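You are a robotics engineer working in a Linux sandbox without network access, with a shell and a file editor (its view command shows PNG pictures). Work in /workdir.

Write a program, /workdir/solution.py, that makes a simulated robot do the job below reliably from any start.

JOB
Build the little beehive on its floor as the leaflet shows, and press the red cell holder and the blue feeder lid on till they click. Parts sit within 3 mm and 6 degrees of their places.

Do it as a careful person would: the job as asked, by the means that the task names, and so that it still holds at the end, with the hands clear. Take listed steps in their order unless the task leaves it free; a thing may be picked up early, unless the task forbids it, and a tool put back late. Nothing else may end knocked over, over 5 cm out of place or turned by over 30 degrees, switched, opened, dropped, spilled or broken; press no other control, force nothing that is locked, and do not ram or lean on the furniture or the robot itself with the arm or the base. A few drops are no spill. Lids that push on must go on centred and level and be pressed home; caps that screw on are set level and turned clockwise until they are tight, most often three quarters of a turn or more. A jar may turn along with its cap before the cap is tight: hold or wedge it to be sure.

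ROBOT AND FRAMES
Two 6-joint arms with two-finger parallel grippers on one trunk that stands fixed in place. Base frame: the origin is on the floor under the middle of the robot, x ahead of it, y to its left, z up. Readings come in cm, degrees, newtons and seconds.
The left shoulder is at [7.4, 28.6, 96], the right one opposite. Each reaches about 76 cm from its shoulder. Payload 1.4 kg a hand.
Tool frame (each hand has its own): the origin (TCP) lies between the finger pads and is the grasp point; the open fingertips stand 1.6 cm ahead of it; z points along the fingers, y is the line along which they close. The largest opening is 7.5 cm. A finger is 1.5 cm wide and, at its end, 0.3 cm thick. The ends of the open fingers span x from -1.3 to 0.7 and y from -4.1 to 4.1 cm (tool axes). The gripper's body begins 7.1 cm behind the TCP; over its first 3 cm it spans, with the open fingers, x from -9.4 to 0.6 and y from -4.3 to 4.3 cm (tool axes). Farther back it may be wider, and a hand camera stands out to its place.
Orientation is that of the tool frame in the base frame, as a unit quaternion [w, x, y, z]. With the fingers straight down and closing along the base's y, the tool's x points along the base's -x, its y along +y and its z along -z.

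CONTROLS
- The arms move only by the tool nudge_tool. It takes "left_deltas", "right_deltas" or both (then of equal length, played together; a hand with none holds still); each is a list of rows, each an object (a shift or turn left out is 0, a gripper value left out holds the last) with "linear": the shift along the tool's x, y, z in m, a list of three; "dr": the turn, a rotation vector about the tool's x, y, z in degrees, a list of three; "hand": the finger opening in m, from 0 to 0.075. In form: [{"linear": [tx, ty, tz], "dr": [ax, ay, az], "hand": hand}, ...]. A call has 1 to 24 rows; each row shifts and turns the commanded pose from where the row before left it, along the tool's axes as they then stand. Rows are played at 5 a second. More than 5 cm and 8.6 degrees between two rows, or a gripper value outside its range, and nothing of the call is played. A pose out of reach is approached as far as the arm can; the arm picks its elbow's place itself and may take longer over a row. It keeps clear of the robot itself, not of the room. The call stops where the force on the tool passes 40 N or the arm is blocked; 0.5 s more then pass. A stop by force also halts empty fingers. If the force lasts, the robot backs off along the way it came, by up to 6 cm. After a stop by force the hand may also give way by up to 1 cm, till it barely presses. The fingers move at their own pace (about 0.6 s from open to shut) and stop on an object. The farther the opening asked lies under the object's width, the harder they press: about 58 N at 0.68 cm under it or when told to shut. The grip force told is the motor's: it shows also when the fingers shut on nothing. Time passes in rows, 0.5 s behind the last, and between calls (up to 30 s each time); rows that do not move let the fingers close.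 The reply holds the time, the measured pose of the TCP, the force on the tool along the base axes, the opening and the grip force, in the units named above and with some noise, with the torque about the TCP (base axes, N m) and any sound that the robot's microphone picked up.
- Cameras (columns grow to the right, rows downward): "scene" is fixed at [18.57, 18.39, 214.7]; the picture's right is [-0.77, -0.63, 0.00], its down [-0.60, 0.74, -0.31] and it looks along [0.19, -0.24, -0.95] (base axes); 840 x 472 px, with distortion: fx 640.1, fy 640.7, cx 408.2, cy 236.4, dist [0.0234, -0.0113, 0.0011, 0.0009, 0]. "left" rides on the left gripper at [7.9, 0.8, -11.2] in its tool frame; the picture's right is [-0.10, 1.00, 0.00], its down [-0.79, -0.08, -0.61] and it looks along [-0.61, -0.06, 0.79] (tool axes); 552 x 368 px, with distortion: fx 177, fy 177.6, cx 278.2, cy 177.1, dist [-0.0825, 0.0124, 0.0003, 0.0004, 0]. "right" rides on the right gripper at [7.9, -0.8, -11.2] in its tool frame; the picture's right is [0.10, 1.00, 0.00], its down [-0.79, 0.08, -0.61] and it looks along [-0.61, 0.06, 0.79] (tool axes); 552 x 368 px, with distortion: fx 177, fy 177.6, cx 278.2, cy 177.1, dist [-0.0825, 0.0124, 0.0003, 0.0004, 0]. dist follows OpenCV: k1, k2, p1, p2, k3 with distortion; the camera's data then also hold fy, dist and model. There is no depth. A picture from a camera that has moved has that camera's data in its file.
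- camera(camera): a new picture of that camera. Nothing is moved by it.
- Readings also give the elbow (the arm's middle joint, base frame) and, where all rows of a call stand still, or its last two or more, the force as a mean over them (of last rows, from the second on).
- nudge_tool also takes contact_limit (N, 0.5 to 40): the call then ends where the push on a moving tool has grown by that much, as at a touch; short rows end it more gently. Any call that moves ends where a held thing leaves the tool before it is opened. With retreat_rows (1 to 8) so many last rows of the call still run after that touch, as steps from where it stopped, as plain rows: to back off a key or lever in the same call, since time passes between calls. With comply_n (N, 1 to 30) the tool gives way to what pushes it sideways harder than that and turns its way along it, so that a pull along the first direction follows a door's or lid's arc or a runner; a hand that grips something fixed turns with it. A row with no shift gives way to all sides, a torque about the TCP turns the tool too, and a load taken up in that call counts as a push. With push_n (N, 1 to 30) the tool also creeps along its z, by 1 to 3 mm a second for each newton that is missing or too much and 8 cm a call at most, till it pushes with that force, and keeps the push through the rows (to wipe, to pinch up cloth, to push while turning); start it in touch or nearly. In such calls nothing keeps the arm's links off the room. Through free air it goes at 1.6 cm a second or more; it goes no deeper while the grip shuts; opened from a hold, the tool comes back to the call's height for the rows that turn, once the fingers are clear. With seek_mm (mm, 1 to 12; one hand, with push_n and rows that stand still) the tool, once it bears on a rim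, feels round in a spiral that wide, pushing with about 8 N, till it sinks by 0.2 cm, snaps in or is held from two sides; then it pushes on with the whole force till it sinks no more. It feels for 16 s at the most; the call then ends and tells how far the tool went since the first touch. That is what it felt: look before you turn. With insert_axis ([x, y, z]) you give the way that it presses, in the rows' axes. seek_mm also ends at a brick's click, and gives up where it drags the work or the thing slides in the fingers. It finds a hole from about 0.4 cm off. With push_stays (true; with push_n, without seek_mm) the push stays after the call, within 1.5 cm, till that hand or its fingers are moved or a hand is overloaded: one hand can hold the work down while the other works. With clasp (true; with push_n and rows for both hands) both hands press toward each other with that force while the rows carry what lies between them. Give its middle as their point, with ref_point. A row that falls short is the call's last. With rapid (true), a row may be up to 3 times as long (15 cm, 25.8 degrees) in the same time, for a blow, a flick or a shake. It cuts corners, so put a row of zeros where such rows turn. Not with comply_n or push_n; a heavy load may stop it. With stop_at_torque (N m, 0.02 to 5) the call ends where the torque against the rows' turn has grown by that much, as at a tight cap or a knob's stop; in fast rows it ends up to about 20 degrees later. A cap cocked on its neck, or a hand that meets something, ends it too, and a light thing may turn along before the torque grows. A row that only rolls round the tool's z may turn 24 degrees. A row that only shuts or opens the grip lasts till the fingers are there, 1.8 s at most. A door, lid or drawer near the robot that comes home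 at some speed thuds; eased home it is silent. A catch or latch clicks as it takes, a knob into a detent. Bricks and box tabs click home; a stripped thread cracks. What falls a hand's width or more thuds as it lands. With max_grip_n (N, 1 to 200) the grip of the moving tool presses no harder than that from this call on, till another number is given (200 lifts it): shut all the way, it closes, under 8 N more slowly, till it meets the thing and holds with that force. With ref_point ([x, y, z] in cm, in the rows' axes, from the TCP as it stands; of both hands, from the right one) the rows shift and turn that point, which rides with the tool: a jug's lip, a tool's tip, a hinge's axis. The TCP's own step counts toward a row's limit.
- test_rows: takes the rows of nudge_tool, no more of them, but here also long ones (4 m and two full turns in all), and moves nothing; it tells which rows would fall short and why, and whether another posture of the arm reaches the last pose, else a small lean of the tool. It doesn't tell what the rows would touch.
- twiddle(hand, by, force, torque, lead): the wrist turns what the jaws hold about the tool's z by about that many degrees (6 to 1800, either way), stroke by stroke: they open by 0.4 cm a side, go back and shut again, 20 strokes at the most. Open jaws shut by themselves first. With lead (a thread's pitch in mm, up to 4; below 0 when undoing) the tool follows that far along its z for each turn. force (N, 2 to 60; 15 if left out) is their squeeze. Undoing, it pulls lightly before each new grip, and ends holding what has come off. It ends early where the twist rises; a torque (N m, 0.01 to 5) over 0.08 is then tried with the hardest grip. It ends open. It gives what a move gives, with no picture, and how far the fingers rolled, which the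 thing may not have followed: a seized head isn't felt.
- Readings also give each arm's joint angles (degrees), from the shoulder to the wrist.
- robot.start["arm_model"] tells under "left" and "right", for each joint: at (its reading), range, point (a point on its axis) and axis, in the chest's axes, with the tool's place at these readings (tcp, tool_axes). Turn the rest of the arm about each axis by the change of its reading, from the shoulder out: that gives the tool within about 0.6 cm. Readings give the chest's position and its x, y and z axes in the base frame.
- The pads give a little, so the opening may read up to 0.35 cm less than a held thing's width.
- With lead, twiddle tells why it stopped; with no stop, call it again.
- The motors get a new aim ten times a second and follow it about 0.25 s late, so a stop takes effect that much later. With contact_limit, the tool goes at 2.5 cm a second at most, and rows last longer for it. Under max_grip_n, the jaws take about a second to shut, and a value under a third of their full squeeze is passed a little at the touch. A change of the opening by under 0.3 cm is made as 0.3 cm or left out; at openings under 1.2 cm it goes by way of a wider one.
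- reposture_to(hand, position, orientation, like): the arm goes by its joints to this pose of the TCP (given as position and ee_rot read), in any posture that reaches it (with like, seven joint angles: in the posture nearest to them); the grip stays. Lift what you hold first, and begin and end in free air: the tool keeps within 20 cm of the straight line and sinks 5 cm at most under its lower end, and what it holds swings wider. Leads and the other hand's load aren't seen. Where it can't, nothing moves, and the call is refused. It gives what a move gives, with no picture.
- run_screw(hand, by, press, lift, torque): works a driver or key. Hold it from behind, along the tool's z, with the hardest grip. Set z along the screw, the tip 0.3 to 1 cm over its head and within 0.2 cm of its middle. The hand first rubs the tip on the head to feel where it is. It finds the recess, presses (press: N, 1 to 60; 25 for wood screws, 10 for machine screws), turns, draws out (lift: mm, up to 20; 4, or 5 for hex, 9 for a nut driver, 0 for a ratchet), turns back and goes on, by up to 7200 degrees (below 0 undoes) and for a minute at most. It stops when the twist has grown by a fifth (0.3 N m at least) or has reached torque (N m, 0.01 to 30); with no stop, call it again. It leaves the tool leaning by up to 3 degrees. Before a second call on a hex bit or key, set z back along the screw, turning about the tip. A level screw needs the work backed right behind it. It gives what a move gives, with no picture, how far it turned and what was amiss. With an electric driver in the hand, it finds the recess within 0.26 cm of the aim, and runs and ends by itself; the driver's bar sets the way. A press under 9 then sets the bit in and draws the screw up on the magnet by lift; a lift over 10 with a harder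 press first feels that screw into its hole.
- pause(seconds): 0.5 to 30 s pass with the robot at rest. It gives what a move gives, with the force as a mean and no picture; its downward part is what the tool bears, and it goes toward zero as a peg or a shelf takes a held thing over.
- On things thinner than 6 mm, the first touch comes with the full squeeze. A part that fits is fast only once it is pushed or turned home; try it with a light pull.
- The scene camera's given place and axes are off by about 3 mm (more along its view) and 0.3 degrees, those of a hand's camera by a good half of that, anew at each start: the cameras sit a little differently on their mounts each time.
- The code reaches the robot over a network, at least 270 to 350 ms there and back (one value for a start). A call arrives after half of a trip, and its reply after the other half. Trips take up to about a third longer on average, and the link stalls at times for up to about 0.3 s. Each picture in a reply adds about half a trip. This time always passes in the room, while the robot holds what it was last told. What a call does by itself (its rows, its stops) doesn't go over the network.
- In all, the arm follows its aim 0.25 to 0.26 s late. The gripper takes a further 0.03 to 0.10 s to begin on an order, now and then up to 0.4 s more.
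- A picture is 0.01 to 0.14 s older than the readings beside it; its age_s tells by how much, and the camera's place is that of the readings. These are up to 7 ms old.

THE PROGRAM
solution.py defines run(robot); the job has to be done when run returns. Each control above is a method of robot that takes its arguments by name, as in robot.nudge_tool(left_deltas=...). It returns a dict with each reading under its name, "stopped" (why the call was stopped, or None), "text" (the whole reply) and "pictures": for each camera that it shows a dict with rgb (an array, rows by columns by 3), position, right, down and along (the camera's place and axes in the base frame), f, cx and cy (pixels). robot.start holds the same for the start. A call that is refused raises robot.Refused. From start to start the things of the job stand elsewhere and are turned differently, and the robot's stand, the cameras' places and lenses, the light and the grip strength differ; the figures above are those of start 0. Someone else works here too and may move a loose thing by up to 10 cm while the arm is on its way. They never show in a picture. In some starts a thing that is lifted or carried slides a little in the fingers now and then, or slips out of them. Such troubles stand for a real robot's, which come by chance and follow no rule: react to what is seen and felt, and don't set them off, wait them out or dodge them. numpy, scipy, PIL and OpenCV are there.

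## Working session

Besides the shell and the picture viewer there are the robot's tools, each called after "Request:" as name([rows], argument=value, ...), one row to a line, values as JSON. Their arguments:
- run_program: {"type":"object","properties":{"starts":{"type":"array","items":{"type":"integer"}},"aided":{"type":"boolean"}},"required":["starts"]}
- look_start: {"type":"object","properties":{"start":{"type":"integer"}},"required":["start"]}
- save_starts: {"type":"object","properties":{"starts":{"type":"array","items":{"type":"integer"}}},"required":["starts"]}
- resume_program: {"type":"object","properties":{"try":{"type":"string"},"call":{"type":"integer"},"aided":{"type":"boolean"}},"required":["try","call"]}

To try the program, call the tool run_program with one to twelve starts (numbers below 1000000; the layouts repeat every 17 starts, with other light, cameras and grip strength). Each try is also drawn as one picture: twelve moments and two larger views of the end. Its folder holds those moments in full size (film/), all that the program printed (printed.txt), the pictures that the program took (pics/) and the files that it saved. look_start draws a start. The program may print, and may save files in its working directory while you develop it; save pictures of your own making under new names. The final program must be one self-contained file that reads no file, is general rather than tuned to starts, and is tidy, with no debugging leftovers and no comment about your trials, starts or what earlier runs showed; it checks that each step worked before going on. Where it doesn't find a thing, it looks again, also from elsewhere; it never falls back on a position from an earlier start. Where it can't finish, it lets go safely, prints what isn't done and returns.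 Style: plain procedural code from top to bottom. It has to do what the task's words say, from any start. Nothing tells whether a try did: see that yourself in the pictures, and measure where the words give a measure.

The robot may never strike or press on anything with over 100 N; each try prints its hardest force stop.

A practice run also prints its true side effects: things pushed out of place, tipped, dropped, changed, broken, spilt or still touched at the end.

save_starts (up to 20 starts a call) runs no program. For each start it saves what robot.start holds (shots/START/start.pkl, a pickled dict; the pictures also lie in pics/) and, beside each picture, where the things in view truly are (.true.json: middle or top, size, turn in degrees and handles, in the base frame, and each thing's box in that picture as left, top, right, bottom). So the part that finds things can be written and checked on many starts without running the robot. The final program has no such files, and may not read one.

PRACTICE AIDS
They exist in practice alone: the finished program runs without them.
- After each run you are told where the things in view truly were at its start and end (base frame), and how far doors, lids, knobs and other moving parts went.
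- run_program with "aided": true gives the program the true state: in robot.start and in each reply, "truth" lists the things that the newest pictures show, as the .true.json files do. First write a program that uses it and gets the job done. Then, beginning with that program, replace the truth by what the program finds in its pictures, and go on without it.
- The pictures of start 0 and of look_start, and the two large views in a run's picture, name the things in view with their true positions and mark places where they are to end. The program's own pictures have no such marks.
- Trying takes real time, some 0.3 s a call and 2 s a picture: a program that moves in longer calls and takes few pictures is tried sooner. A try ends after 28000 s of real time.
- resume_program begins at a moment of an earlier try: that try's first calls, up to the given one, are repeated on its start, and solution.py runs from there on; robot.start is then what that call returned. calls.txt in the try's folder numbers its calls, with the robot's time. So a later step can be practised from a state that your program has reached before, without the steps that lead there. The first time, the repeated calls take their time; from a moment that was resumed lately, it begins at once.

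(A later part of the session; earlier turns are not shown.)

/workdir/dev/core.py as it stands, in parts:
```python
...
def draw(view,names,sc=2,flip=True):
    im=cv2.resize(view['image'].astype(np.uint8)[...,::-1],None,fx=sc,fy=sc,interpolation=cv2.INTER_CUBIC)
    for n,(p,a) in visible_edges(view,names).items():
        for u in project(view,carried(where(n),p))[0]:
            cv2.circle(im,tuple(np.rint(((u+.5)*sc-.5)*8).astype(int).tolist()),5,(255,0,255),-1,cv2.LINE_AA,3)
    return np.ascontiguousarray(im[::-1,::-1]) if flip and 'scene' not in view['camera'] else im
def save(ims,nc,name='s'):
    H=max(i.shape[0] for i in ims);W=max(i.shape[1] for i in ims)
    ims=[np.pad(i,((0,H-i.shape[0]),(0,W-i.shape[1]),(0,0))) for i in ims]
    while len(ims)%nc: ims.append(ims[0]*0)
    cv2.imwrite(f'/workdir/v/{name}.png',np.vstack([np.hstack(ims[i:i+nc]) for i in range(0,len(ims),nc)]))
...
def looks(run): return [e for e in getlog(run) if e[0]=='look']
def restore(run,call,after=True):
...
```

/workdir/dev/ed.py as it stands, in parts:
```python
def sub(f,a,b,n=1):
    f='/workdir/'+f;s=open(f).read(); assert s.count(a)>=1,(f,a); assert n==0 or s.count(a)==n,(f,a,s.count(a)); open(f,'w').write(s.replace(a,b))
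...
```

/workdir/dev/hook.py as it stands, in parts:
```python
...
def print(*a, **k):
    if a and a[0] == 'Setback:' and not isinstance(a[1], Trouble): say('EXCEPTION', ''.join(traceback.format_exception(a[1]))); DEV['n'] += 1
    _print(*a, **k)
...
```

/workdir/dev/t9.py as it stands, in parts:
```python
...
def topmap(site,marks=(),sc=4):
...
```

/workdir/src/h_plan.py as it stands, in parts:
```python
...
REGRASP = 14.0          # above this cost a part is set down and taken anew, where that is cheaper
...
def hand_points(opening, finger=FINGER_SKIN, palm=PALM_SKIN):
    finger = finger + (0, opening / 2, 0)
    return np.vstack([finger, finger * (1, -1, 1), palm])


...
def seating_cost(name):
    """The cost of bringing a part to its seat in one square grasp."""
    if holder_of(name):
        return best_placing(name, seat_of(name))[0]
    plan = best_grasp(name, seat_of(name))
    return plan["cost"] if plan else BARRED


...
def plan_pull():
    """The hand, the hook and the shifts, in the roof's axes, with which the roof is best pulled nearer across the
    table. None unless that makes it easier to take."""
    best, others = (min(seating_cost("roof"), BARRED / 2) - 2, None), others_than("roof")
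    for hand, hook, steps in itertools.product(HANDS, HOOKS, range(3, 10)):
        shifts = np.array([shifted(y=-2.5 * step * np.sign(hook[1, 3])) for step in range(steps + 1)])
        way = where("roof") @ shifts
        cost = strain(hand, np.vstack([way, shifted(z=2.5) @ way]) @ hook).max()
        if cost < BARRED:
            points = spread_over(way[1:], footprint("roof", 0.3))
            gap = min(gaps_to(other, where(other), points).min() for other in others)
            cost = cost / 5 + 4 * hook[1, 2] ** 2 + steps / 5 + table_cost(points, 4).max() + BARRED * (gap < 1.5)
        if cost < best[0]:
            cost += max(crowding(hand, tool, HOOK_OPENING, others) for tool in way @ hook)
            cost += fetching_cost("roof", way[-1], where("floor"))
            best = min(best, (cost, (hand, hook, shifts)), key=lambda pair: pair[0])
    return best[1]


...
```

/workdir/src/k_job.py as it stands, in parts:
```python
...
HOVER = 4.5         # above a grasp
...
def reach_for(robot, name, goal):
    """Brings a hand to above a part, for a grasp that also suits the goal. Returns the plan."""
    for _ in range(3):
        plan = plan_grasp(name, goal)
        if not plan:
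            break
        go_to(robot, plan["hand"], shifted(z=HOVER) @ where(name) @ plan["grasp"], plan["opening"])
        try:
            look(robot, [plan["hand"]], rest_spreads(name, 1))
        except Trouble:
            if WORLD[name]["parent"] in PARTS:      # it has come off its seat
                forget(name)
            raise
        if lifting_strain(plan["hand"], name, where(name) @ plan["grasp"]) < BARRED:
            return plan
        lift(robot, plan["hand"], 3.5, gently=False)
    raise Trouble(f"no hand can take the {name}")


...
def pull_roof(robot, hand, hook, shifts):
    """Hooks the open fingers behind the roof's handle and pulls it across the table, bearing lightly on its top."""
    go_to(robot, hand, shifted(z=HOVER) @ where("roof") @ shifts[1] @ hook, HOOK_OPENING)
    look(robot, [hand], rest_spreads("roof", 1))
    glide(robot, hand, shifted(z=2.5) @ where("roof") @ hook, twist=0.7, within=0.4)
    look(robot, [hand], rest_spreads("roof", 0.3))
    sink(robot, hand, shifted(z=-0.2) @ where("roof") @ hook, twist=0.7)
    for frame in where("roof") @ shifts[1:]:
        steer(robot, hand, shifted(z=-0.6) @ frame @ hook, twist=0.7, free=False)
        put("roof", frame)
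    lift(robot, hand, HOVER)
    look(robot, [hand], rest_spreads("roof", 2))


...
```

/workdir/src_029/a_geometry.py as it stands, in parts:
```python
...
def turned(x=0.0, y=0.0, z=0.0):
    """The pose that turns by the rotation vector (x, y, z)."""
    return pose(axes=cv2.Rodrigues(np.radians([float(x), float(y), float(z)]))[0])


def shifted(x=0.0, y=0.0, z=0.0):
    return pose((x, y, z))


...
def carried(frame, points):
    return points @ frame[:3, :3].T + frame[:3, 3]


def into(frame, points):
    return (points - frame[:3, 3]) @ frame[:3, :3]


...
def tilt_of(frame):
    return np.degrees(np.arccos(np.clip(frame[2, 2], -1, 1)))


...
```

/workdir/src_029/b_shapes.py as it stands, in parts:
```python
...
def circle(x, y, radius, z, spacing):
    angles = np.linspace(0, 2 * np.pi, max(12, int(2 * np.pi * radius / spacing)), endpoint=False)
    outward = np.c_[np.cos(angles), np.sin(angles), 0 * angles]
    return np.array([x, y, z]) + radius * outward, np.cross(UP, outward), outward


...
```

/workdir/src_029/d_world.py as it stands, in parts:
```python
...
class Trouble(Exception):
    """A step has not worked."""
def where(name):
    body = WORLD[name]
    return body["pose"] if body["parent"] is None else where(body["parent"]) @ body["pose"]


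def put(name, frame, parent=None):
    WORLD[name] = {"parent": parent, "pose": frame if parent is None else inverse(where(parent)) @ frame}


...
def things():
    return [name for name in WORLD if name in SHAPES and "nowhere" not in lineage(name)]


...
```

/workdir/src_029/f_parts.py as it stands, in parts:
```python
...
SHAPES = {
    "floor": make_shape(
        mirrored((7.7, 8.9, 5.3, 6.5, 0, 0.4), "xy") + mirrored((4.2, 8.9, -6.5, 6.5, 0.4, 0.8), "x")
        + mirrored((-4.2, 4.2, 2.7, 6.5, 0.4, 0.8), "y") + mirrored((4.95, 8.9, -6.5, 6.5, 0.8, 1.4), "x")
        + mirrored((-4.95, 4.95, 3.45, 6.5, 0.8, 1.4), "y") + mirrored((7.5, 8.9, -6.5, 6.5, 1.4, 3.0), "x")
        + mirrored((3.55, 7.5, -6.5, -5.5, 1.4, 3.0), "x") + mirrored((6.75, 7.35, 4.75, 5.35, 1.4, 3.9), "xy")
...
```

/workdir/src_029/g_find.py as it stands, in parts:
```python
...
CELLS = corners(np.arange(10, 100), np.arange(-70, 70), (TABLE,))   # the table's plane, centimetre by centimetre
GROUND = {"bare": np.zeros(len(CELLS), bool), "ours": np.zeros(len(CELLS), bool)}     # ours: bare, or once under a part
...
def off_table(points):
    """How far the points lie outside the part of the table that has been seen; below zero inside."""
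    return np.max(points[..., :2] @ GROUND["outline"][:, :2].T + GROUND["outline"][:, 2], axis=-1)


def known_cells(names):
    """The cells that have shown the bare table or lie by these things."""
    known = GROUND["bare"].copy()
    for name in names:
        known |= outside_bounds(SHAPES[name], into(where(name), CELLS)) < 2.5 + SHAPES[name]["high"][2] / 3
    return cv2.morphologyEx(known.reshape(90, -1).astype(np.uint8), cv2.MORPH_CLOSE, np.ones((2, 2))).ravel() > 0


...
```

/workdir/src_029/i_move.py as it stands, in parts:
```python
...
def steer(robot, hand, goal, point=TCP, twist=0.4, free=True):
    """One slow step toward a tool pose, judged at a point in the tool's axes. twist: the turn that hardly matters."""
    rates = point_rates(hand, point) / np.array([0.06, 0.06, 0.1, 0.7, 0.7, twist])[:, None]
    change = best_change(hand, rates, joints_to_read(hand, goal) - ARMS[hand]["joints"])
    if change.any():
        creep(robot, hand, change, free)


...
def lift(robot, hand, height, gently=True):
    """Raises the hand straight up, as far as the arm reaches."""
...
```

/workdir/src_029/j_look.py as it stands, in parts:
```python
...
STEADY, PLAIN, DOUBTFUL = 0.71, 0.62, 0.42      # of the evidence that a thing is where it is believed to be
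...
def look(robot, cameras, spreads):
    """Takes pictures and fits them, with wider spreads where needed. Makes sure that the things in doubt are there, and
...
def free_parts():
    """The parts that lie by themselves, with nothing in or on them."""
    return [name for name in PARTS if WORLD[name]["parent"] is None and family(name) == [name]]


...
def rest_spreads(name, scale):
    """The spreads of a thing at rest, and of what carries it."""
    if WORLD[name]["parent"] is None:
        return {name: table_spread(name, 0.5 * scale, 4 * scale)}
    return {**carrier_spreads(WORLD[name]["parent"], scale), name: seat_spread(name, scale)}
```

Request:
run_program(starts=[202,219,212,229,215,223,211,220], aided=true)

```text
start 202: the program ran to its end; ended at 1872 s after 970 calls; force stops 0; side effects: none; picture: runs/030_start202/film.png
truly, at the start (base frame, cm): hive floor middle [62.7, -12.4, 75.9], turned -178.0 degrees; floor grille middle [42.8, -1.9, 74.8], turned -81.0 degrees; entrance block middle [52.5, 1.0, 74.8], turned -2.0 degrees; brood box middle [62.3, -33.4, 78.9], turned -87.0 degrees; comb frame middle [44.1, -26.6, 79.0], turned -88.0 degrees; comb frame middle [44.2, -30.0, 79.0], turned -88.0 degrees; comb frame middle [44.4, -36.8, 79.0], turned -88.0 degrees; comb frame middle [44.5, -40.2, 79.0], turned -88.0 degrees; dummy board middle [44.3, -33.4, 79.0], turned -88.0 degrees; crown board middle [46.2, 16.8, 75.2], turned -86.0 degrees; feeder dish middle [42.2, -19.6, 75.5], turned -102.0 degrees; feeder cup middle [49.5, -18.6, 74.9], turned -81.0 degrees; hive roof middle [66.7, 15.2, 77.9], turned -102.0 degrees; queen cell holder middle [49.8, -10.5, 75.0], turned -115.0 degrees; feeder lid middle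 [44.5, 32.0, 74.9], turned 134.0 degrees; bowl hood middle [44.0, 51.5, 77.4], turned -90.0 degrees
truly, at the end (base frame, cm): hive floor middle [46.2, -4.6, 75.9], turned -180.0 degrees; entrance block middle [46.1, -0.1, 76.2], turned 1.0 degrees; brood box middle [46.1, -6.1, 81.9], turned 0.0 degrees; hive roof middle [46.2, -6.1, 89.3], turned 0.0 degrees; frame stand middle [44.3, -33.4, 78.1], turned -88.0 degrees; float middle [44.0, 42.0, 75.1], turned -90.0 degrees
Setback: the cup has swung in the fingers
Setback: the lid doesn't sit right
Setback: the roof isn't where it was expected
built 14 cpu 234

start 219: the program ran to its end; ended at 1709 s after 868 calls; force stops 0; side effects: none; picture: runs/030_start219/film.png
truly, at the start (base frame, cm): hive floor middle [62.7, -12.4, 75.9], turned -178.0 degrees; floor grille middle [42.8, -1.9, 74.8], turned -81.0 degrees; entrance block middle [52.5, 1.0, 74.8], turned -2.0 degrees; brood box middle [62.3, -33.4, 78.9], turned -87.0 degrees; comb frame middle [44.1, -26.6, 79.0], turned -88.0 degrees; comb frame middle [44.2, -30.0, 79.0], turned -88.0 degrees; comb frame middle [44.4, -36.8, 79.0], turned -88.0 degrees; comb frame middle [44.5, -40.2, 79.0], turned -88.0 degrees; dummy board middle [44.3, -33.4, 79.0], turned -88.0 degrees; crown board middle [46.2, 16.8, 75.2], turned -86.0 degrees; feeder dish middle [42.2, -19.6, 75.5], turned -102.0 degrees; feeder cup middle [49.5, -18.6, 74.9], turned -81.0 degrees; hive roof middle [66.7, 15.2, 77.9], turned -102.0 degrees; queen cell holder middle [49.8, -10.5, 75.0], turned -115.0 degrees; feeder lid middle [44.5, 32.0, 74.9], turned 134.0 degrees; bowl hood middle [44.0, 51.5, 77.4], turned -90.0 degrees
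truly, at the end (base frame, cm): hive floor middle [45.9, -3.6, 75.9], turned 180.0 degrees; entrance block middle [46.0, 0.8, 76.2], turned 0.0 degrees; brood box middle [45.9, -5.1, 81.9], turned 0.0 degrees; hive roof middle [46.0, -5.2, 89.3], turned -1.0 degrees; frame stand middle [44.3, -33.4, 78.1], turned -88.0 degrees; float middle [44.0, 42.0, 75.1], turned -90.0 degrees
Setback: the lid doesn't sit right
Setback: the roof isn't where it was expected
built 14 cpu 212

start 212: the program ran to its end; ended at 1863 s after 946 calls; force stops 0; side effects: none; picture: runs/030_start212/film.png
truly, at the start (base frame, cm): hive floor middle [67.1, -5.8, 75.9], turned -109.0 degrees; floor grille middle [41.5, 0.5, 74.8], turned -83.0 degrees; entrance block middle [51.5, 2.1, 74.8], turned 36.0 degrees; brood box middle [69.7, -29.0, 78.9], turned -97.0 degrees; comb frame middle [43.6, -20.9, 79.0], turned -88.0 degrees; comb frame middle [43.7, -24.3, 79.0], turned -88.0 degrees; comb frame middle [43.9, -31.1, 79.0], turned -88.0 degrees; comb frame middle [44.0, -34.5, 79.0], turned -88.0 degrees; dummy board middle [43.8, -27.7, 79.0], turned -88.0 degrees; crown board middle [47.5, 19.1, 75.2], turned -84.0 degrees; feeder dish middle [42.9, -13.9, 75.5], turned -84.0 degrees; feeder cup middle [55.8, -33.6, 74.9], turned 5.0 degrees; hive roof middle [67.3, 24.0, 77.9], turned -96.0 degrees; queen cell holder middle [52.5, -9.9, 75.0], turned -113.0 degrees; feeder lid middle [44.4, 39.0, 74.9], turned -107.0 degrees; frame stand middle [43.8, -27.7, 78.1], turned -88.0 degrees
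truly, at the end (base frame, cm): hive floor middle [45.6, -4.6, 75.9], turned -90.0 degrees; entrance block middle [41.2, -4.6, 76.2], turned 90.0 degrees; brood box middle [47.2, -4.6, 81.9], turned -90.0 degrees; hive roof middle [47.3, -4.7, 89.3], turned 90.0 degrees; frame stand middle [43.8, -27.7, 78.1], turned -89.0 degrees; float middle [44.0, 47.0, 75.1], turned -90.0 degrees; bowl hood middle [44.0, 56.5, 77.4], turned -90.0 degrees
Setback: no hand can take the roof
built 14 cpu 232

start 229: the program ran to its end; ended at 1896 s after 967 calls; force stops 0; side effects: none; picture: runs/030_start229/film.png
truly, at the start (base frame, cm): hive floor middle [67.1, -5.8, 75.9], turned -109.0 degrees; floor grille middle [41.5, 0.5, 74.8], turned -83.0 degrees; entrance block middle [51.5, 2.1, 74.8], turned 36.0 degrees; brood box middle [69.7, -29.0, 78.9], turned -97.0 degrees; comb frame middle [43.6, -20.9, 79.0], turned -88.0 degrees; comb frame middle [43.7, -24.3, 79.0], turned -88.0 degrees; comb frame middle [43.9, -31.1, 79.0], turned -88.0 degrees; comb frame middle [44.0, -34.5, 79.0], turned -88.0 degrees; dummy board middle [43.8, -27.7, 79.0], turned -88.0 degrees; crown board middle [47.5, 19.1, 75.2], turned -84.0 degrees; feeder dish middle [42.9, -13.9, 75.5], turned -84.0 degrees; feeder cup middle [55.8, -33.6, 74.9], turned 5.0 degrees; hive roof middle [67.3, 24.0, 77.9], turned -96.0 degrees; queen cell holder middle [52.5, -9.9, 75.0], turned -113.0 degrees; feeder lid middle [44.4, 39.0, 74.9], turned -107.0 degrees; frame stand middle [43.8, -27.7, 78.1], turned -88.0 degrees
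truly, at the end (base frame, cm): hive floor middle [44.3, -3.5, 75.9], turned -90.0 degrees; entrance block middle [39.9, -3.5, 76.2], turned 90.0 degrees; brood box middle [45.9, -3.5, 81.9], turned -90.0 degrees; hive roof middle [45.9, -3.6, 89.3], turned 89.0 degrees; frame stand middle [43.8, -27.7, 78.1], turned -88.0 degrees; float middle [44.0, 47.0, 75.1], turned -90.0 degrees; bowl hood middle [44.0, 56.5, 77.4], turned -90.0 degrees
Setback: the holder doesn't sit right
Setback: the roof isn't where it was expected
built 14 cpu 234

start 215: the program ran to its end; ended at 2186 s after 1087 calls; force stops 0; side effects: none; picture: runs/030_start215/film.png
truly, at the start (base frame, cm): hive floor middle [62.8, -16.3, 75.9], turned -86.0 degrees; floor grille middle [42.7, -12.4, 74.8], turned -86.0 degrees; entrance block middle [50.7, -14.8, 74.8], turned -73.0 degrees; brood box middle [70.9, -40.9, 78.9], turned -90.0 degrees; comb frame middle [47.4, -32.6, 79.0], turned -85.0 degrees; comb frame middle [47.7, -36.0, 79.0], turned -85.0 degrees; comb frame middle [48.3, -42.8, 79.0], turned -85.0 degrees; comb frame middle [48.6, -46.1, 79.0], turned -85.0 degrees; dummy board middle [48.0, -39.4, 79.0], turned -85.0 degrees; crown board middle [44.5, 8.6, 75.2], turned -85.0 degrees; feeder dish middle [38.7, -24.0, 75.5], turned -133.0 degrees; feeder cup middle [37.5, -34.5, 74.9], turned 14.0 degrees; hive roof middle [63.0, 7.5, 77.9], turned -96.0 degrees; queen cell holder middle [48.7, -21.6, 75.0], turned -96.0 degrees; feeder lid middle [45.7, 24.9, 74.9], turned 88.0 degrees; frame stand middle [48.0, -39.4, 78.1], turned -85.0 degrees
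truly, at the end (base frame, cm): hive floor middle [44.9, -15.4, 75.9], turned -90.0 degrees; entrance block middle [40.5, -15.5, 76.2], turned 90.0 degrees; brood box middle [46.5, -15.4, 81.9], turned -90.0 degrees; hive roof middle [46.5, -15.3, 89.3], turned -90.0 degrees; float middle [44.0, 37.0, 75.1], turned -90.0 degrees; frame stand middle [48.4, -39.4, 78.1], turned -87.0 degrees; bowl hood middle [45.6, 45.9, 77.4], turned -90.0 degrees; bowl base middle [44.0, 57.5, 78.6], turned -90.0 degrees
Setback: the left hand is blocked
Setback: the dummy won't go in
Setback: the roof isn't where it was expected
built 14 cpu 296

start 223: the program ran to its end; ended at 1666 s after 856 calls; force stops 0; side effects: none; picture: runs/030_start223/film.png
truly, at the start (base frame, cm): hive floor middle [59.9, -7.8, 75.9], turned 87.0 degrees; floor grille middle [32.3, 0.8, 74.8], turned -18.0 degrees; entrance block middle [41.7, -5.6, 74.8], turned -93.0 degrees; brood box middle [58.4, -31.6, 78.9], turned -167.0 degrees; comb frame middle [39.4, -21.8, 79.0], turned -90.0 degrees; comb frame middle [39.4, -25.2, 79.0], turned -90.0 degrees; comb frame middle [39.4, -32.0, 79.0], turned -90.0 degrees; comb frame middle [39.4, -35.4, 79.0], turned -90.0 degrees; dummy board middle [39.4, -28.6, 79.0], turned -90.0 degrees; crown board middle [36.5, 19.5, 75.2], turned -85.0 degrees; feeder dish middle [30.6, -13.1, 75.5], turned -96.0 degrees; feeder cup middle [46.4, -8.3, 74.9], turned -90.0 degrees; hive roof middle [60.4, 27.7, 77.9], turned 107.0 degrees; queen cell holder middle [47.7, -0.4, 75.0], turned -24.0 degrees; feeder lid middle [34.0, 36.8, 74.9], turned 70.0 degrees; frame stand middle [39.4, -28.6, 78.1], turned -90.0 degrees
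truly, at the end (base frame, cm): hive floor middle [43.5, -2.8, 75.9], turned 121.0 degrees; brood box middle [42.2, -3.5, 81.9], turned -59.0 degrees; hive roof middle [42.3, -3.5, 89.3], turned 120.0 degrees; frame stand middle [39.4, -28.6, 78.1], turned -90.0 degrees; float middle [34.0, 47.0, 75.1], turned -90.0 degrees; bowl hood middle [34.0, 56.5, 77.4], turned -90.0 degrees; cream spout middle [51.4, 49.0, 76.2], turned -90.0 degrees
Setback: the left hand is blocked
built 14 cpu 224

start 211: the program ran to its end; ended at 1788 s after 909 calls; force stops 0; side effects: none; picture: runs/030_start211/film.png
truly, at the start (base frame, cm): hive floor middle [53.3, -12.8, 75.9], turned -171.0 degrees; floor grille middle [32.1, -7.6, 74.8], turned -83.0 degrees; entrance block middle [40.2, -6.6, 74.8], turned -90.0 degrees; brood box middle [62.3, -36.1, 78.9], turned 94.0 degrees; comb frame middle [45.1, -28.0, 79.0], turned -83.0 degrees; comb frame middle [45.6, -31.4, 79.0], turned -83.0 degrees; comb frame middle [46.4, -38.1, 79.0], turned -83.0 degrees; comb frame middle [46.8, -41.5, 79.0], turned -83.0 degrees; dummy board middle [46.0, -34.8, 79.0], turned -83.0 degrees; crown board middle [33.8, 11.4, 75.2], turned -87.0 degrees; feeder dish middle [28.1, -23.8, 75.5], turned -126.0 degrees; feeder cup middle [35.5, -20.0, 74.9], turned 94.0 degrees; hive roof middle [56.5, 11.3, 77.9], turned 93.0 degrees; queen cell holder middle [39.2, -13.7, 75.0], turned -99.0 degrees; feeder lid middle [35.2, 32.1, 74.9], turned -124.0 degrees; frame stand middle [46.0, -34.8, 78.1], turned -83.0 degrees
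truly, at the end (base frame, cm): hive floor middle [44.5, -11.4, 75.9], turned -60.0 degrees; entrance block middle [40.7, -13.7, 76.2], turned -60.0 degrees; brood box middle [45.9, -10.7, 81.9], turned 120.0 degrees; hive roof middle [45.8, -10.8, 89.3], turned 120.0 degrees; float middle [34.0, 42.0, 75.1], turned -90.0 degrees; bowl hood middle [34.0, 51.5, 77.4], turned -90.0 degrees; frame stand middle [46.0, -34.7, 78.1], turned -83.0 degrees; cream spout middle [51.4, 44.0, 76.2], turned -90.0 degrees; bowl base middle [34.0, 62.5, 78.6], turned -90.0 degrees
Setback: the lid isn't where it was expected
Setback: the lid doesn't sit right
built 14 cpu 230

start 220: the program ran to its end; ended at 1603 s after 819 calls; force stops 0; side effects: none; picture: runs/030_start220/film.png
truly, at the start (base frame, cm): hive floor middle [62.4, -8.9, 75.9], turned 11.0 degrees; floor grille middle [36.8, 0.9, 74.8], turned -89.0 degrees; entrance block middle [45.9, -4.5, 74.8], turned -116.0 degrees; brood box middle [64.8, -30.6, 78.9], turned -83.0 degrees; comb frame middle [42.0, -23.5, 79.0], turned -84.0 degrees; comb frame middle [42.4, -26.8, 79.0], turned -84.0 degrees; comb frame middle [43.1, -33.6, 79.0], turned -84.0 degrees; comb frame middle [43.5, -37.0, 79.0], turned -84.0 degrees; dummy board middle [42.8, -30.2, 79.0], turned -84.0 degrees; crown board middle [40.5, 17.8, 75.2], turned 83.0 degrees; feeder dish middle [38.0, -14.0, 75.5], turned -69.0 degrees; feeder cup middle [32.1, -32.8, 74.9], turned 71.0 degrees; hive roof middle [60.4, 10.8, 77.9], turned 180.0 degrees; queen cell holder middle [47.9, -16.4, 75.0], turned -180.0 degrees; feeder lid middle [44.8, 35.5, 74.9], turned -97.0 degrees; float middle [39.0, 47.0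, 75.1], turned -90.0 degrees
truly, at the end (base frame, cm): hive floor middle [39.9, -3.1, 75.9], turned 90.0 degrees; brood box middle [38.4, -3.0, 81.9], turned -90.0 degrees; hive roof middle [38.3, -3.1, 89.3], turned 90.0 degrees; frame stand middle [42.8, -30.2, 78.1], turned -84.0 degrees; float middle [39.0, 47.0, 75.1], turned -90.0 degrees
Setback: the right arm was hindered
built 14 cpu 209
```

```bash
cd /workdir; for s in 202 212; do echo "#### $s"; awk '/=== build_in lid/{f=1} /=== pick roof/{if(f){print;exit}} f' runs/030_start$s/trace.txt | grep -v "plan roof None\|aim \|travel\|swing roof 0" | sed 's/ dq .*//' | cut -c1-150 | uniq -f2 | head -52; done
```

```text
#### 202
[842 1599s] === build_in lid None 
[842 1599s] pullplan ('left', 'pitch 45', array([66.9 , 15.43, 74.  ]), array([44.94, 20.34, 74.  ]))
[845 1607s] look 0.3s all 0.84 l:0.60,0.3 | roof n401 s0.85 c0.74 e0.84 d0.02,0.1
[846 1611s]    creep l  ask [ 3.07 -1.15 -1.91] got [ 3.05 -1.12 -1.6 ]
[847 1611s] look 0.2s all 0.82 l:0.16,0.6 | roof n299 s0.83 c0.70 e0.83 d0.01,0.0
[848 1613s]    creep l  ask [ 0.05  0.13 -0.7 ] got [ 0.02  0.06 -0.7 ]
[849 1615s]    creep l  ask [ 0.03  0.03 -0.69] got [ 0.06 -0.05 -0.96]
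[850 1618s]    creep l  ask [-0.    0.11 -0.71] got [-0.12  0.13 -0.76]
[851 1620s]    creep l  ask [ 0.11 -0.03 -0.7 ] got [ 0.19 -0.01 -0.42]
[852 1622s]    creep l  ask [-0.09  0.02 -0.7 ] got [ 0.24 -0.03  0.  ]
[853 1624s]    creep l  ask [-0.27  0.04 -1.23] got [ 0.02  0.01 -0.07]
[854 1627s]    creep l  ask [-2.4   0.47 -0.5 ] got [-1.42  0.29  0.56]
[855 1630s]    creep l  ask [-3.21  0.67 -1.04] got [-1.95  0.38  0.41]
[856 1633s]    creep l  ask [-3.56  0.79 -1.44] got [-2.12  0.38  0.35]
[857 1636s]    creep l  ask [-3.76  0.91 -1.78] got [-2.3   0.62  0.39]
[858 1639s]    creep l  ask [-3.81  0.82 -2.13] got [-3.39  0.72 -1.64]
[859 1642s]    creep l  ask [-2.81  0.61 -0.44] got [-2.28  0.43 -0.03]
[860 1645s]    creep l  ask [-2.91  0.73 -0.37] got [-2.76  0.76 -0.38]
[861 1648s]    creep l  ask [-2.56  0.48  0.05] got [-2.42  0.52  0.07]
[862 1650s]    creep l  ask [-2.54  0.49  0.02] got [-2.4   0.38  0.03]
[863 1652s]    creep l  ask [ 0.01 -0.    0.99] got [0.11 0.01 1.19]
[864 1655s]    creep l  ask [ 0.17 -0.05  3.21] got [ 0.53 -0.14  3.52]
[865 1655s] look 0.4s all 0.74 l:0.56,1.5 | roof n298 s0.54 c0.01 e0.55 d1.17,0.9
[865 1655s] look BOLD2.5 0.5s all 0.75 l:0.40,1.1 | roof n308 s0.54 c0.02 e0.55 d2.39,0.7
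[865 1655s] look BOLD5 0.5s all 0.73 l:0.49,1.3 | roof n302 s0.50 c0.01 e0.51 d1.76,0.9
[865 1655s] === pull_roof left None [46.1  20.28 74.  ]
[865 1655s] plan roof ('right', '3.3 pitch 45 open 4.4 0')
[870 1667s] look 0.2s all 0.35 r:0.43,0.9 | roof n242 s0.36 c0.02 e0.38 d0.04,0.1
[870 1667s] look BOLD2.5 0.3s all 0.35 r:0.41,1.1 | roof n244 s0.36 c0.02 e0.38 d0.07,0.0
[870 1667s] look BOLD5 0.3s all 0.34 r:0.40,0.7 | roof n230 s0.34 c0.03 e0.36 d0.22,0.1
[870 1667s] TROUBLE the roof isn't where it was expected
[871 1670s] bear 0 [0.3, 1.0, -1.2] [ 21.03  34.6  105.48]
[872 1671s] bear 0 [1.3, -0.1, -0.2] [45.6  18.81 85.86]
[873 1673s]    creep r  ask [0.   0.   0.99] got [-0.07 -0.19  0.04]
[874 1676s]    creep r  ask [0.27 0.29 3.45] got [0.41 0.36 4.48]
[882 1686s] look 1.5s all 0.72 l:0.02,0.1 r:0.18,0.3
[882 1686s] find roof 3 0.96 None [61.08 16.75 74.  ] 78 tilt 0
[888 1705s] look 0.8s all 0.85 l:0.55,0.9 r:0.54,0.8
[888 1705s] find roof 2 0.75 None [61.12 16.8  74.  ] 78 tilt 0
[888 1705s] pullplan ('left', 'pitch 30', array([61.12, 16.8 , 74.  ]), array([48.89, 19.38, 74.  ]))
[891 1713s] look 0.3s all 0.77 l:0.36,0.7 | roof n413 s0.78 c0.75 e0.78 d0.08,0.3
[892 1717s]    creep l  ask [ 2.59 -0.54 -2.22] got [ 2.6  -0.51 -2.09]
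[893 1717s] look 0.2s all 0.77 l:0.17,0.8 | roof n317 s0.79 c0.77 e0.79 d0.03,0.4
[894 1719s]    creep l  ask [-0.05 -0.12 -0.7 ] got [-0.22 -0.06 -0.69]
[895 1721s]    creep l  ask [ 0.19 -0.05 -0.69] got [-0.14  0.03 -1.01]
[896 1723s]    creep l  ask [ 0.36 -0.09 -0.7 ] got [ 0.28 -0.12 -0.52]
[897 1725s]    creep l  ask [ 0.06 -0.02 -0.7 ] got [ 0.11 -0.12 -0.24]
[898 1728s]    creep l  ask [-0.03  0.14 -1.2 ] got [ 0.23  0.03 -0.14]
[899 1730s]    creep l  ask [-2.34  0.55 -0.51] got [-1.26  0.3   0.35]
[900 1734s]    creep l  ask [-3.35  0.67 -0.84] got [-1.97  0.27  0.35]
[901 1737s]    creep l  ask [-3.68  0.92 -1.17] got [-2.22  0.55  0.33]
[902 1740s]    creep l  ask [-3.81  0.82 -1.46] got [-1.79  0.28  0.28]
#### 212
[820 1571s] === build_in lid None 
[820 1571s] pullplan ('left', 'pitch 45', array([66.52, 25.18, 74.  ]), array([46.61, 27.1 , 74.  ]))
[823 1578s] look 0.2s all 0.83 l:0.55,0.7 | roof n318 s0.84 c0.75 e0.83 d0.02,0.0
[824 1582s]    creep l  ask [ 3.33 -0.07 -3.05] got [ 3.4  -0.11 -2.61]
[825 1584s]    creep l  ask [-0.13  0.01 -0.47] got [-0.16 -0.   -0.38]
[826 1584s] look 0.2s all 0.80 l:0.16,0.3 | roof n316 s0.81 c0.74 e0.81 d0.00,0.1
[827 1587s]    creep l  ask [ 0.13 -0.01 -0.7 ] got [ 0.1   0.01 -0.52]
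[828 1589s]    creep l  ask [ 0.03 -0.   -0.7 ] got [ 0.17 -0.05 -0.32]
[829 1591s]    creep l  ask [-0.13  0.01 -1.19] got [-0.09 -0.02 -1.15]
[830 1593s]    creep l  ask [-0.03  0.   -1.2 ] got [ 0.19 -0.04 -0.53]
[831 1596s]    creep l  ask [-0.24  0.02 -1.2 ] got [ 0.41 -0.08 -0.07]
[832 1598s]    creep l  ask [-2.65  0.38 -0.45] got [-1.73  0.25  0.25]
[833 1601s]    creep l  ask [-3.15  0.32 -0.64] got [-1.85  0.2   0.53]
[834 1604s]    creep l  ask [-3.59  0.42 -1.13] got [-2.    0.34  0.39]
[835 1608s]    creep l  ask [-3.91  0.36 -1.48] got [-1.98  0.21  0.4 ]
[836 1611s]    creep l  ask [-4.29  0.39 -1.85] got [-3.77  0.37 -1.48]
[837 1614s]    creep l  ask [-2.93  0.27 -0.3 ] got [-2.47  0.23  0.01]
[838 1617s]    creep l  ask [-2.86  0.28 -0.25] got [-2.9   0.23 -0.43]
[839 1620s]    creep l  ask [-2.39  0.31  0.24] got [-2.25  0.27  0.14]
[840 1622s]    creep l  ask [ 0.01 -0.    1.  ] got [ 0.13 -0.04  1.03]
[841 1624s]    creep l  ask [ 0.14 -0.01  3.43] got [ 0.6  -0.03  3.83]
[842 1624s] look 0.4s all 0.68 l:1.16,1.1 | roof n248 s0.42 c0.04 e0.44 d1.86,2.2
[842 1624s] look BOLD2.5 0.4s all 0.68 l:1.04,0.5 | roof n246 s0.46 c0.04 e0.47 d1.41,0.5
[842 1624s] look BOLD5 0.4s all 0.66 l:1.19,1.3 | roof n244 s0.45 c0.02 e0.47 d2.26,2.3
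[842 1624s] === pull_roof left None [45.67 28.14 74.  ]
[842 1624s] plan roof ('left', '6.4 pitch 45 open 4.4 0')
[846 1634s] look 0.2s all 0.42 l:0.49,5.1 | roof n253 s0.43 c0.05 e0.45 d0.47,0.1
[846 1634s] look BOLD2.5 0.3s all 0.46 l:0.49,5.1 | roof n271 s0.47 c0.05 e0.48 d0.74,0.0
[846 1634s] look BOLD5 0.3s all 0.45 l:0.49,5.1 | roof n261 s0.46 c0.05 e0.47 d0.76,0.0
[847 1638s]    creep l  ask [ 0.27 -0.08  3.45] got [ 0.35 -0.06  3.32]
[847 1638s] TROUBLE no hand can take the roof
[848 1640s] bear 0 [0.6, -0.6, -0.5] [45.86 27.31 89.69]
[849 1641s] bear 0 [1.1, 0.4, -0.5] [ 37.14  -7.37 106.29]
[856 1650s] look 1.7s all 0.72 l:0.54,0.5 r:0.20,0.4
[856 1650s] find roof 3 0.96 None [60.6  25.62 74.  ] 84 tilt 0
[863 1674s] look 0.7s all 0.82 l:0.49,1.9 r:1.27,1.0
[863 1674s] find roof 2 0.52 None [60.96 25.63 74.  ] 84 tilt 0
[863 1674s] pullplan ('left', 'pitch 30', array([60.96, 25.63, 74.  ]), array([48.54, 27.02, 74.  ]))
[869 1690s] look 0.3s all 0.75 l:0.58,2.2 | roof n423 s0.76 c0.72 e0.76 d0.03,0.2
[870 1694s]    creep l  ask [ 3.75  0.16 -1.75] got [ 3.66  0.09 -1.66]
[871 1694s] look 0.2s all 0.76 l:0.11,0.4 | roof n313 s0.77 c0.77 e0.76 d0.00,0.1
[872 1697s]    creep l  ask [ 0.09  0.12 -0.7 ] got [ 0.1   0.16 -0.72]
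[873 1699s]    creep l  ask [ 0.  -0.  -0.7] got [ 0.04  0.01 -0.76]
[874 1701s]    creep l  ask [-0.01  0.   -0.7 ] got [ 0.16  0.01 -0.53]
[875 1703s]    creep l  ask [-0.17 -0.01 -0.68] got [-0.11 -0.04 -0.55]
[876 1705s]    creep l  ask [-0.04  0.   -0.72] got [ 0.15 -0.01 -0.08]
[877 1708s]    creep l  ask [-0.18  0.02 -1.22] got [ 0.02 -0.   -0.05]
[878 1710s]    creep l  ask [-2.24  0.25 -0.5 ] got [-1.    0.13  0.31]
[879 1714s]    creep l  ask [-3.54  0.32 -0.8 ] got [-2.13  0.16  0.21]
[880 1717s]    creep l  ask [-3.75  0.47 -0.97] got [-2.04  0.35  0.31]
[881 1720s]    creep l  ask [-4.08  0.41 -1.25] got [-2.04  0.19  0.37]
[882 1724s]    creep l  ask [-4.44  0.43 -1.6 ] got [-2.15  0.22  0.34]
```

```bash
cd /workdir && for s in 219 229 215 223 211; do echo "#### $s"; awk '/=== build_in lid/{f=1} /=== pick roof/{if(f){print p;exit}} /plan roof \(/{p=$0} f' runs/030_start$s/trace.txt | grep  "pull\|TROUBLE\|find roof\|look.*roof\|pitch" | grep -v "plan roof None" | cut -c1-130 | uniq -f2 | awk '!/plan roof \(/{print} /plan roof \(/{p=$0} END{print p}' | head -16; done
```

```text
#### 219
[747 1447s] pullplan ('left', 'pitch 45', array([67.05, 14.56, 74.  ]), array([49.94, 18.24, 74.  ]))
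[750 1455s] look 0.3s all 0.86 l:0.52,0.6 | roof n396 s0.87 c0.77 e0.86 d0.00,0.0
[752 1458s] look 0.2s all 0.78 l:0.04,0.6 | roof n318 s0.79 c0.75 e0.78 d0.01,0.0
[767 1496s] look 0.4s all 0.73 l:0.27,1.0 | roof n261 s0.40 c0.23 e0.42 d0.44,1.6
[767 1496s] look BOLD2.5 0.4s all 0.74 l:0.29,1.1 | roof n258 s0.41 c0.23 e0.43 d0.42,1.5
[767 1496s] look BOLD5 0.4s all 0.73 l:0.41,1.3 | roof n261 s0.41 c0.23 e0.42 d0.31,1.8
[767 1496s] TROUBLE the roof isn't where it was expected
[776 1510s] find roof 3 0.99 None [59.86 16.17 74.  ] 78 tilt 0
[782 1531s] find roof 2 0.51 None [59.78 16.25 74.  ] 79 tilt 0
[782 1531s] pullplan ('left', 'pitch 30', array([59.78, 16.25, 74.  ]), array([49.98, 18.23, 74.  ]))
[785 1539s] look 0.4s all 0.81 l:0.46,1.0 | roof n427 s0.80 c0.75 e0.80 d0.01,0.4
[787 1543s] look 0.2s all 0.80 l:0.05,0.4 | roof n324 s0.77 c0.79 e0.77 d0.01,0.2
[799 1571s] look 0.4s all 0.79 l:0.02,0.2 | roof n260 s0.63 c0.79 e0.64 d2.50,0.1
[799 1571s] === pull_roof left None [52.43 17.7  74.  ]
[802 1578s] look 0.3s all 0.89 l:0.29,1.3 | roof n218 s0.94 c0.71 e0.92 d0.43,0.8
[804 1581s] look 0.2s all 0.89 l:0.07,0.3 | roof n242 s0.94 c0.75 e0.93 d0.05,0.0
#### 229
[838 1609s] pullplan ('left', 'pitch 45', array([68.08, 24.08, 74.  ]), array([48.18, 26.03, 74.  ]))
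[841 1617s] look 0.3s all 0.85 l:0.26,0.3 | roof n345 s0.86 c0.77 e0.86 d0.01,0.0
[843 1621s] look 0.2s all 0.77 l:0.08,0.2 | roof n308 s0.78 c0.76 e0.77 d0.01,0.1
[859 1661s] look 0.4s all 0.69 l:0.22,0.4 | roof n258 s0.35 c0.08 e0.37 d1.45,0.3
[859 1661s] look BOLD2.5 0.4s all 0.69 l:0.24,0.5 | roof n245 s0.33 c0.07 e0.35 d3.59,2.6
[859 1661s] look BOLD5 0.4s all 0.71 l:0.21,0.5 | roof n240 s0.40 c0.08 e0.42 d4.94,0.5
[859 1661s] TROUBLE the roof isn't where it was expected
[868 1675s] find roof 3 1.06 None [60.07 24.78 74.  ] 83 tilt 0
[875 1697s] find roof 2 0.80 None [59.95 24.8  74.  ] 84 tilt 0
[875 1697s] pullplan ('left', 'pitch 30', array([59.95, 24.8 , 74.  ]), array([50.01, 25.9 , 74.  ]))
[878 1706s] look 0.3s all 0.77 l:0.43,0.4 | roof n438 s0.74 c0.72 e0.74 d0.08,0.4
[880 1710s] look 0.2s all 0.76 l:0.09,0.6 | roof n327 s0.76 c0.78 e0.76 d0.06,0.2
[891 1736s] look 0.3s all 0.82 l:0.17,0.4 | roof n278 s0.70 c0.78 e0.70 d2.09,1.3
[891 1736s] === pull_roof left None [52.04 25.54 74.  ]
[891 1736s] pullplan None
[897 1753s] look 0.2s all 0.93 l:0.37,0.8 | roof n222 s0.95 c0.51 e0.94 d0.01,0.0
#### 215
[964 1910s] pullplan ('left', 'pitch 45', array([62.87,  7.09, 74.  ]), array([45.5 ,  9.21, 74.  ]))
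[967 1917s] look 0.2s all 0.75 l:0.30,0.5 | roof n291 s0.76 c0.75 e0.75 d0.01,0.2
[971 1925s] look 0.2s all 0.76 l:0.03,0.7 | roof n328 s0.77 c0.76 e0.77 d0.01,0.1
[986 1961s] look 0.4s all 0.71 l:0.60,1.1 | roof n255 s0.54 c0.04 e0.55 d1.14,0.5
[986 1961s] look BOLD2.5 0.4s all 0.69 l:0.23,0.6 | roof n252 s0.42 c0.04 e0.44 d2.45,1.7
[986 1961s] look BOLD5 0.4s all 0.71 l:0.20,0.4 | roof n250 s0.46 c0.06 e0.48 d2.27,1.7
[986 1961s] === pull_roof left None [44.37  9.37 74.  ]
[991 1974s] look 0.2s all 0.26 r:0.90,1.3 | roof n232 s0.26 c0.06 e0.29 d0.07,0.1
[991 1974s] look BOLD2.5 0.2s all 0.25 r:0.99,1.3 | roof n209 s0.26 c0.08 e0.29 d1.68,0.4
[991 1974s] look BOLD5 0.2s all 0.22 r:0.85,1.7 | roof n348 s0.22 c0.08 e0.24 d4.77,0.6
[991 1974s] TROUBLE the roof isn't where it was expected
[1001 1987s] find roof 3 1.00 None [58.98  7.48 74.  ] 85 tilt 0
[1007 2008s] find roof 2 0.57 None [58.9   7.41 74.  ] 85 tilt 0
[1007 2008s] pullplan ('left', 'pitch 30', array([58.9 ,  7.41, 74.  ]), array([43.96,  8.8 , 74.  ]))
[1012 2024s] look 0.3s all 0.80 l:0.42,1.1 | roof n418 s0.79 c0.74 e0.78 d0.12,0.0
[1014 2028s] look 0.2s all 0.80 l:0.10,0.3 | roof n317 s0.79 c0.78 e0.78 d0.04,0.3
#### 223
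[723 1392s] pullplan ('left', 'pitch 30', array([60.73, 27.56, 74.  ]), array([53.55, 25.42, 74.  ]))
[728 1405s] look 0.3s all 0.75 l:0.45,0.8 | roof n413 s0.76 c0.77 e0.76 d0.03,0.1
[730 1409s] look 0.2s all 0.75 l:0.07,0.4 | roof n342 s0.75 c0.78 e0.75 d0.01,0.1
[740 1431s] look 0.2s all 0.78 l:2.06,0.8 | roof n289 s0.79 c0.79 e0.79 d0.05,0.2
[740 1431s] === pull_roof left None [53.59 25.39 74.  ]
[743 1438s] look 0.3s all 0.70 l:0.31,0.2 | roof n225 s0.96 c0.74 e0.94 d0.53,0.3
[746 1443s] look 0.3s all 0.72 l:0.22,0.2 | roof n232 s0.85 c0.77 e0.85 d0.25,0.2
[752 1455s] look 0.3s all 0.69 l:0.17,0.2 | roof n279 s0.89 c0.81 e0.88 d0.17,0.4
[740 1431s] plan roof ('left', '1.6 pitch 38 open 4.4 0')
#### 211
[825 1621s] look 0.4s all 0.85 l:0.35,1.0 | roof n223 s0.95 c0.74 e0.94 d0.23,0.1
[828 1627s] look 0.3s all 0.82 l:0.06,0.2 | roof n218 s0.87 c0.79 e0.86 d0.03,0.0
[832 1635s] look 0.3s all 0.82 l:0.10,0.3 | roof n280 s0.85 c0.80 e0.84 d0.08,0.5
[822 1613s] plan roof ('left', '3.0 pitch 45 open 4.4 0')
```

```bash
cd /workdir && cat > /tmp/e.py <<'E'
import sys; sys.path.insert(0,'dev')
from ed import sub
sub('src/h_plan.py','HOOKS, range(3, 10))','HOOKS, range(2, 10))')
sub('src/k_job.py','''    """Hooks the open fingers behind the roof's handle and pulls it across the table, bearing lightly on its top."""
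''','''    """Hooks the open fingers behind the roof's handle and pulls it across the table. They slide up the handle as they
    pull, so it stops before they come off."""
''')
sub('src/k_job.py','''    for frame in where("roof") @ shifts[1:]:
        steer(robot, hand, shifted(z=-0.6) @ frame @ hook, twist=0.7, free=False)
        put("roof", frame)
    lift(robot, hand, HOVER)
    look(robot, [hand], rest_spreads("roof", 2))
''','''    start = where("roof")
    for shift in shifts[1:]:
        steer(robot, hand, shifted(z=-0.6) @ start @ shift @ hook, twist=0.7, free=False)
        _, drawn, risen = into(start, where(hand)[:3, 3]) - hook[:3, 3]
        put("roof", start @ shifted(y=drawn - risen * hook[1, 2] / hook[2, 2]))
        if risen > 0.8:
            break
    lift(robot, hand, HOVER)
    if look(robot, [hand], rest_spreads("roof", 2)) < PLAIN:
        raise Trouble("the roof hasn't come along")
''')
sub('src/k_job.py','''    for _ in range(3):
        cost = seating_cost(name)
        pull = cost > REGRASP and name == "roof" and name in free_parts() and plan_pull()
        if pull:
            pull_roof(robot, *pull)
            continue
''','''    for _ in range(6):
        pull = name == "roof" and name in free_parts() and seating_cost(name) > REGRASP and plan_pull()
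        if not pull:
            break
        pull_roof(robot, *pull)
    for _ in range(3):
        cost = seating_cost(name)
''')
E
python /tmp/e.py; grep -h "site\|=== set_down\|TROUBLE\|thud" runs/030_start215/trace.txt | cut -c1-150; for s in 215 223 220; do echo "## $s"; grep -B9 "TROUBLE the left hand is\|TROUBLE the right arm" runs/030_start$s/trace.txt | grep -v "plan .* None" | sed 's/ dq .*//' | cut -c1-260; done; cd dev; export OMP_NUM_THREADS=1; python - <<'E'
from core import *
last=None
for e in looks('030_start215'):
    for t in e[7] or []:
        if t['name']=='bowl hood' and t['centre']!=last: last=t['centre'];print(e[1],last)
E
```

```text
[17 30s] site [ 46. -16.  74.] -90.00000000000001 ['grille', 'dish', 'block', 'holder']
[40 95s] === set_down grille None 
[65 157s] TROUBLE the left hand is blocked
[84 202s] === set_down dish None 
[91 216s] site [ 46. -16.  74.] -90.00000000000001 ['dish', 'block', 'holder']
[117 285s] === set_down dish None 
[139 334s] === set_down block None 
[163 386s] === set_down holder None 
[184 429s] === set_down floor None 
[701 1394s] TROUBLE the dummy won't go in
[991 1974s] TROUBLE the roof isn't where it was expected
## 215
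[58 136s] look 0.3s all 0.81 l:0.87,2.2 | dish n235 s0.89 c0.09 e0.66 d0.37,1.2
[58 136s] swing dish 0
[59 140s]    creep l  ask [-0.68  0.11 -2.85] got [ 0.69  0.04 -0.32]
[60 143s]    creep l  ask [-1.35  0.02 -2.74] got [ 0.06 -0.01 -0.04]
[61 146s]    creep l  ask [-1.41  0.04 -2.72] got [ 0.19 -0.11 -0.01]
[62 149s]    creep l  ask [-1.62  0.15 -2.73] got [ 0.24 -0.15 -0.15]
[63 152s]    creep l  ask [-1.8   0.29 -2.68] got [ 0.12 -0.06  0.01]
[64 154s]    creep l  ask [-1.93  0.36 -2.69] got [-0.01  0.01 -0.01]
[65 157s]    creep l  ask [-1.93  0.35 -2.68] got [-0.   -0.   -0.01]
[65 157s] TROUBLE the left hand is blocked
## 223
[790 1529s] look 1.0s all 0.83 l:0.06,0.1 r:0.02,0.1 | roof n639 s0.77 c0.68 e0.77 d0.04,0.2 MISS [-0.65 -0.3   2.8   1.36 -0.63 -0.06] | floor n122 s0.93 c0.23 e0.87 d0.02,0.0 | box n125 s0.91 c0.95 e0.83 d0.01,0.1
[791 1533s]    creep l  ask [-0.04  0.03 -1.84] got [ 0.16 -0.18 -0.12]
[793 1533s] look 1.0s all 0.83 l:0.06,0.1 r:0.03,0.0 | roof n653 s0.76 c0.68 e0.76 d0.04,0.3 MISS [-0.8  -0.31  2.69  2.12 -0.66 -0.18] | floor n118 s0.92 c0.24 e0.90 d0.04,0.0 | box n125 s0.89 c0.96 e0.89 d0.02,0.0
[794 1537s]    creep l  ask [-0.94  0.39 -0.49] got [-0.52  0.16  0.64]
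[795 1539s]    creep l  ask [-0.33  0.24 -1.13] got [ 0.04 -0.04 -0.15]
[796 1541s]    creep l  ask [-0.36  0.26 -0.98] got [ 0.1  -0.04 -0.14]
[797 1543s]    creep l  ask [-0.43  0.31 -0.83] got [-0.01 -0.01 -0.02]
[798 1545s]    creep l  ask [-0.42  0.34 -0.81] got [ 0.07  0.01 -0.06]
[799 1547s]    creep l  ask [-0.46  0.33 -0.75] got [ 0.   -0.15 -0.05]
[799 1547s] TROUBLE the left hand is blocked
## 220
[220 464s] look 0.9s all 0.88 l:0.04,0.1 r:0.03,0.0 | box n1042 s0.86 c0.76 e0.86 d0.01,0.0 MISS [ 0.07 -0.09  1.25 -0.35  0.57  0.1 ] | floor n189 s0.93 c0.49 e0.87 d0.01,0.0
[221 468s]    creep r  ask [-0.16 -0.12 -0.73] got [-0.11 -0.06 -0.66]
[223 468s] look 0.8s all 0.88 l:0.03,0.1 r:0.03,0.0 | box n1044 s0.87 c0.73 e0.87 d0.01,0.0 MISS [0.01 0.05 0.49 0.37 1.15 0.06] | floor n189 s0.79 c0.39 e0.78 d0.09,0.0
[223 468s] === pass_rim box None 
[224 472s]    creep r  ask [ 0.14 -0.03 -0.56] got [ 0.14  0.04 -0.29]
[225 474s]    creep r  ask [-0.26 -0.19 -1.21] got [ 0.05 -0.09 -0.41]
[226 476s]    creep r  ask [-0.14 -0.06 -1.15] got [ 0.03 -0.   -0.05]
[227 478s] TEXT right hand out of reach, approached as far as the arm can: row 1 (row 1: the arm can't take that pose from this posture; short by 0.0 cm and 3.0 degrees)
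[228 479s] RESYNC right
[228 479s] TROUBLE the right arm was hindered
10 [44.0, 46.5, 77.4]
109 [45.6, 45.9, 77.4]
```

```bash
cd /workdir/dev; export OMP_NUM_THREADS=1; grep -n "^def known_cells" -A16 ../src/g_find.py; grep -n "^def cell_values" -A6 ../src/g_find.py; grep -n "^CELLS\|^GROUND" ../src/*.py; cat > t16.py <<'E'
from core import *
from t9 import topmap
V,e=restore('030_start215',58);sc=5
im=topmap(shifted(46,-16,74)@turned(z=-90),[],sc)[::-1,::-1].copy()
print(where('left')[:3,3],180-tilt_of(where('left')),where('dish')[:3,3])
known=known_cells(things())|GROUND['ours']
im=np.where(known.reshape(90,-1,1),(220,200,180),np.where((off_table(CELLS)>-1.5).reshape(90,-1,1),(255,255,255),(60,60,60))).astype(np.uint8)
im=cv2.resize(im,None,fx=sc,fy=sc,interpolation=cv2.INTER_NEAREST)
for n in things():
    P=carried(where(n),SHAPES[n]['points'])[:,:2];P=P[ConvexHull(P).vertices];cv2.polylines(im,[((P-CELLS[0,:2]+.5)[:,::-1]*sc).astype(np.int32)],True,(0,0,0),1)
P=carried(where('left'),hand_points(6))
for p in P: cv2.circle(im,tuple(((p[:2]-CELLS[0,:2]+.5)[::-1]*sc).astype(int).tolist()),1,(0,0,255) if p[2]<86 else (0,160,0),-1)
cv2.circle(im,tuple(((np.array([44,46.5])-CELLS[0,:2]+.5)[::-1]*sc).astype(int).tolist()),16,(255,0,255),1)
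save([np.ascontiguousarray(im[::-1,::-1][100:]),draw(V[0],[],1)],2)
E
python t16.py
```

```text
75:def known_cells(names):
76-    """The cells that have shown the bare table or lie by these things."""
77-    known = GROUND["bare"].copy()
78-    for name in names:
79-        known |= outside_bounds(SHAPES[name], into(where(name), CELLS)) < 2.5 + SHAPES[name]["high"][2] / 3
80-    return cv2.morphologyEx(known.reshape(90, -1).astype(np.uint8), cv2.MORPH_CLOSE, np.ones((2, 2))).ravel() > 0
81-
82-
83-def points_inside(shape):
84-    points = RANDOM.uniform(shape["low"], shape["high"], (3000, 3))
85-    return points[depth_outside(shape, points) < -0.05][:120]
86-
87-
88-SOLIDS = {name: points_inside(shape) for name, shape in SHAPES.items()}
89-
90-
91-def paint_of(name):
151:def cell_values(table_map, points):
152-    return values_at(table_map.reshape(90, -1), (points[..., :2] - CELLS[0, :2])[..., ::-1])
153-
154-
155-def laid_on(ground, samples, places):
156-    """The places, each at the height at which the thing lies there on a map of heights."""
157-    places = np.c_[places[:, :3], np.zeros(len(places))]
../src/g_find.py:16:CELLS = corners(np.arange(10, 100), np.arange(-70, 70), (TABLE,))   # the table's plane, centimetre by centimetre
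../src/g_find.py:17:GROUND = {"bare": np.zeros(len(CELLS), bool), "ours": np.zeros(len(CELLS), bool)}     # ours: bare, or once under a part
[39.73 46.8  83.05] 46.96812343137515 [40.89 45.94 80.29]
```

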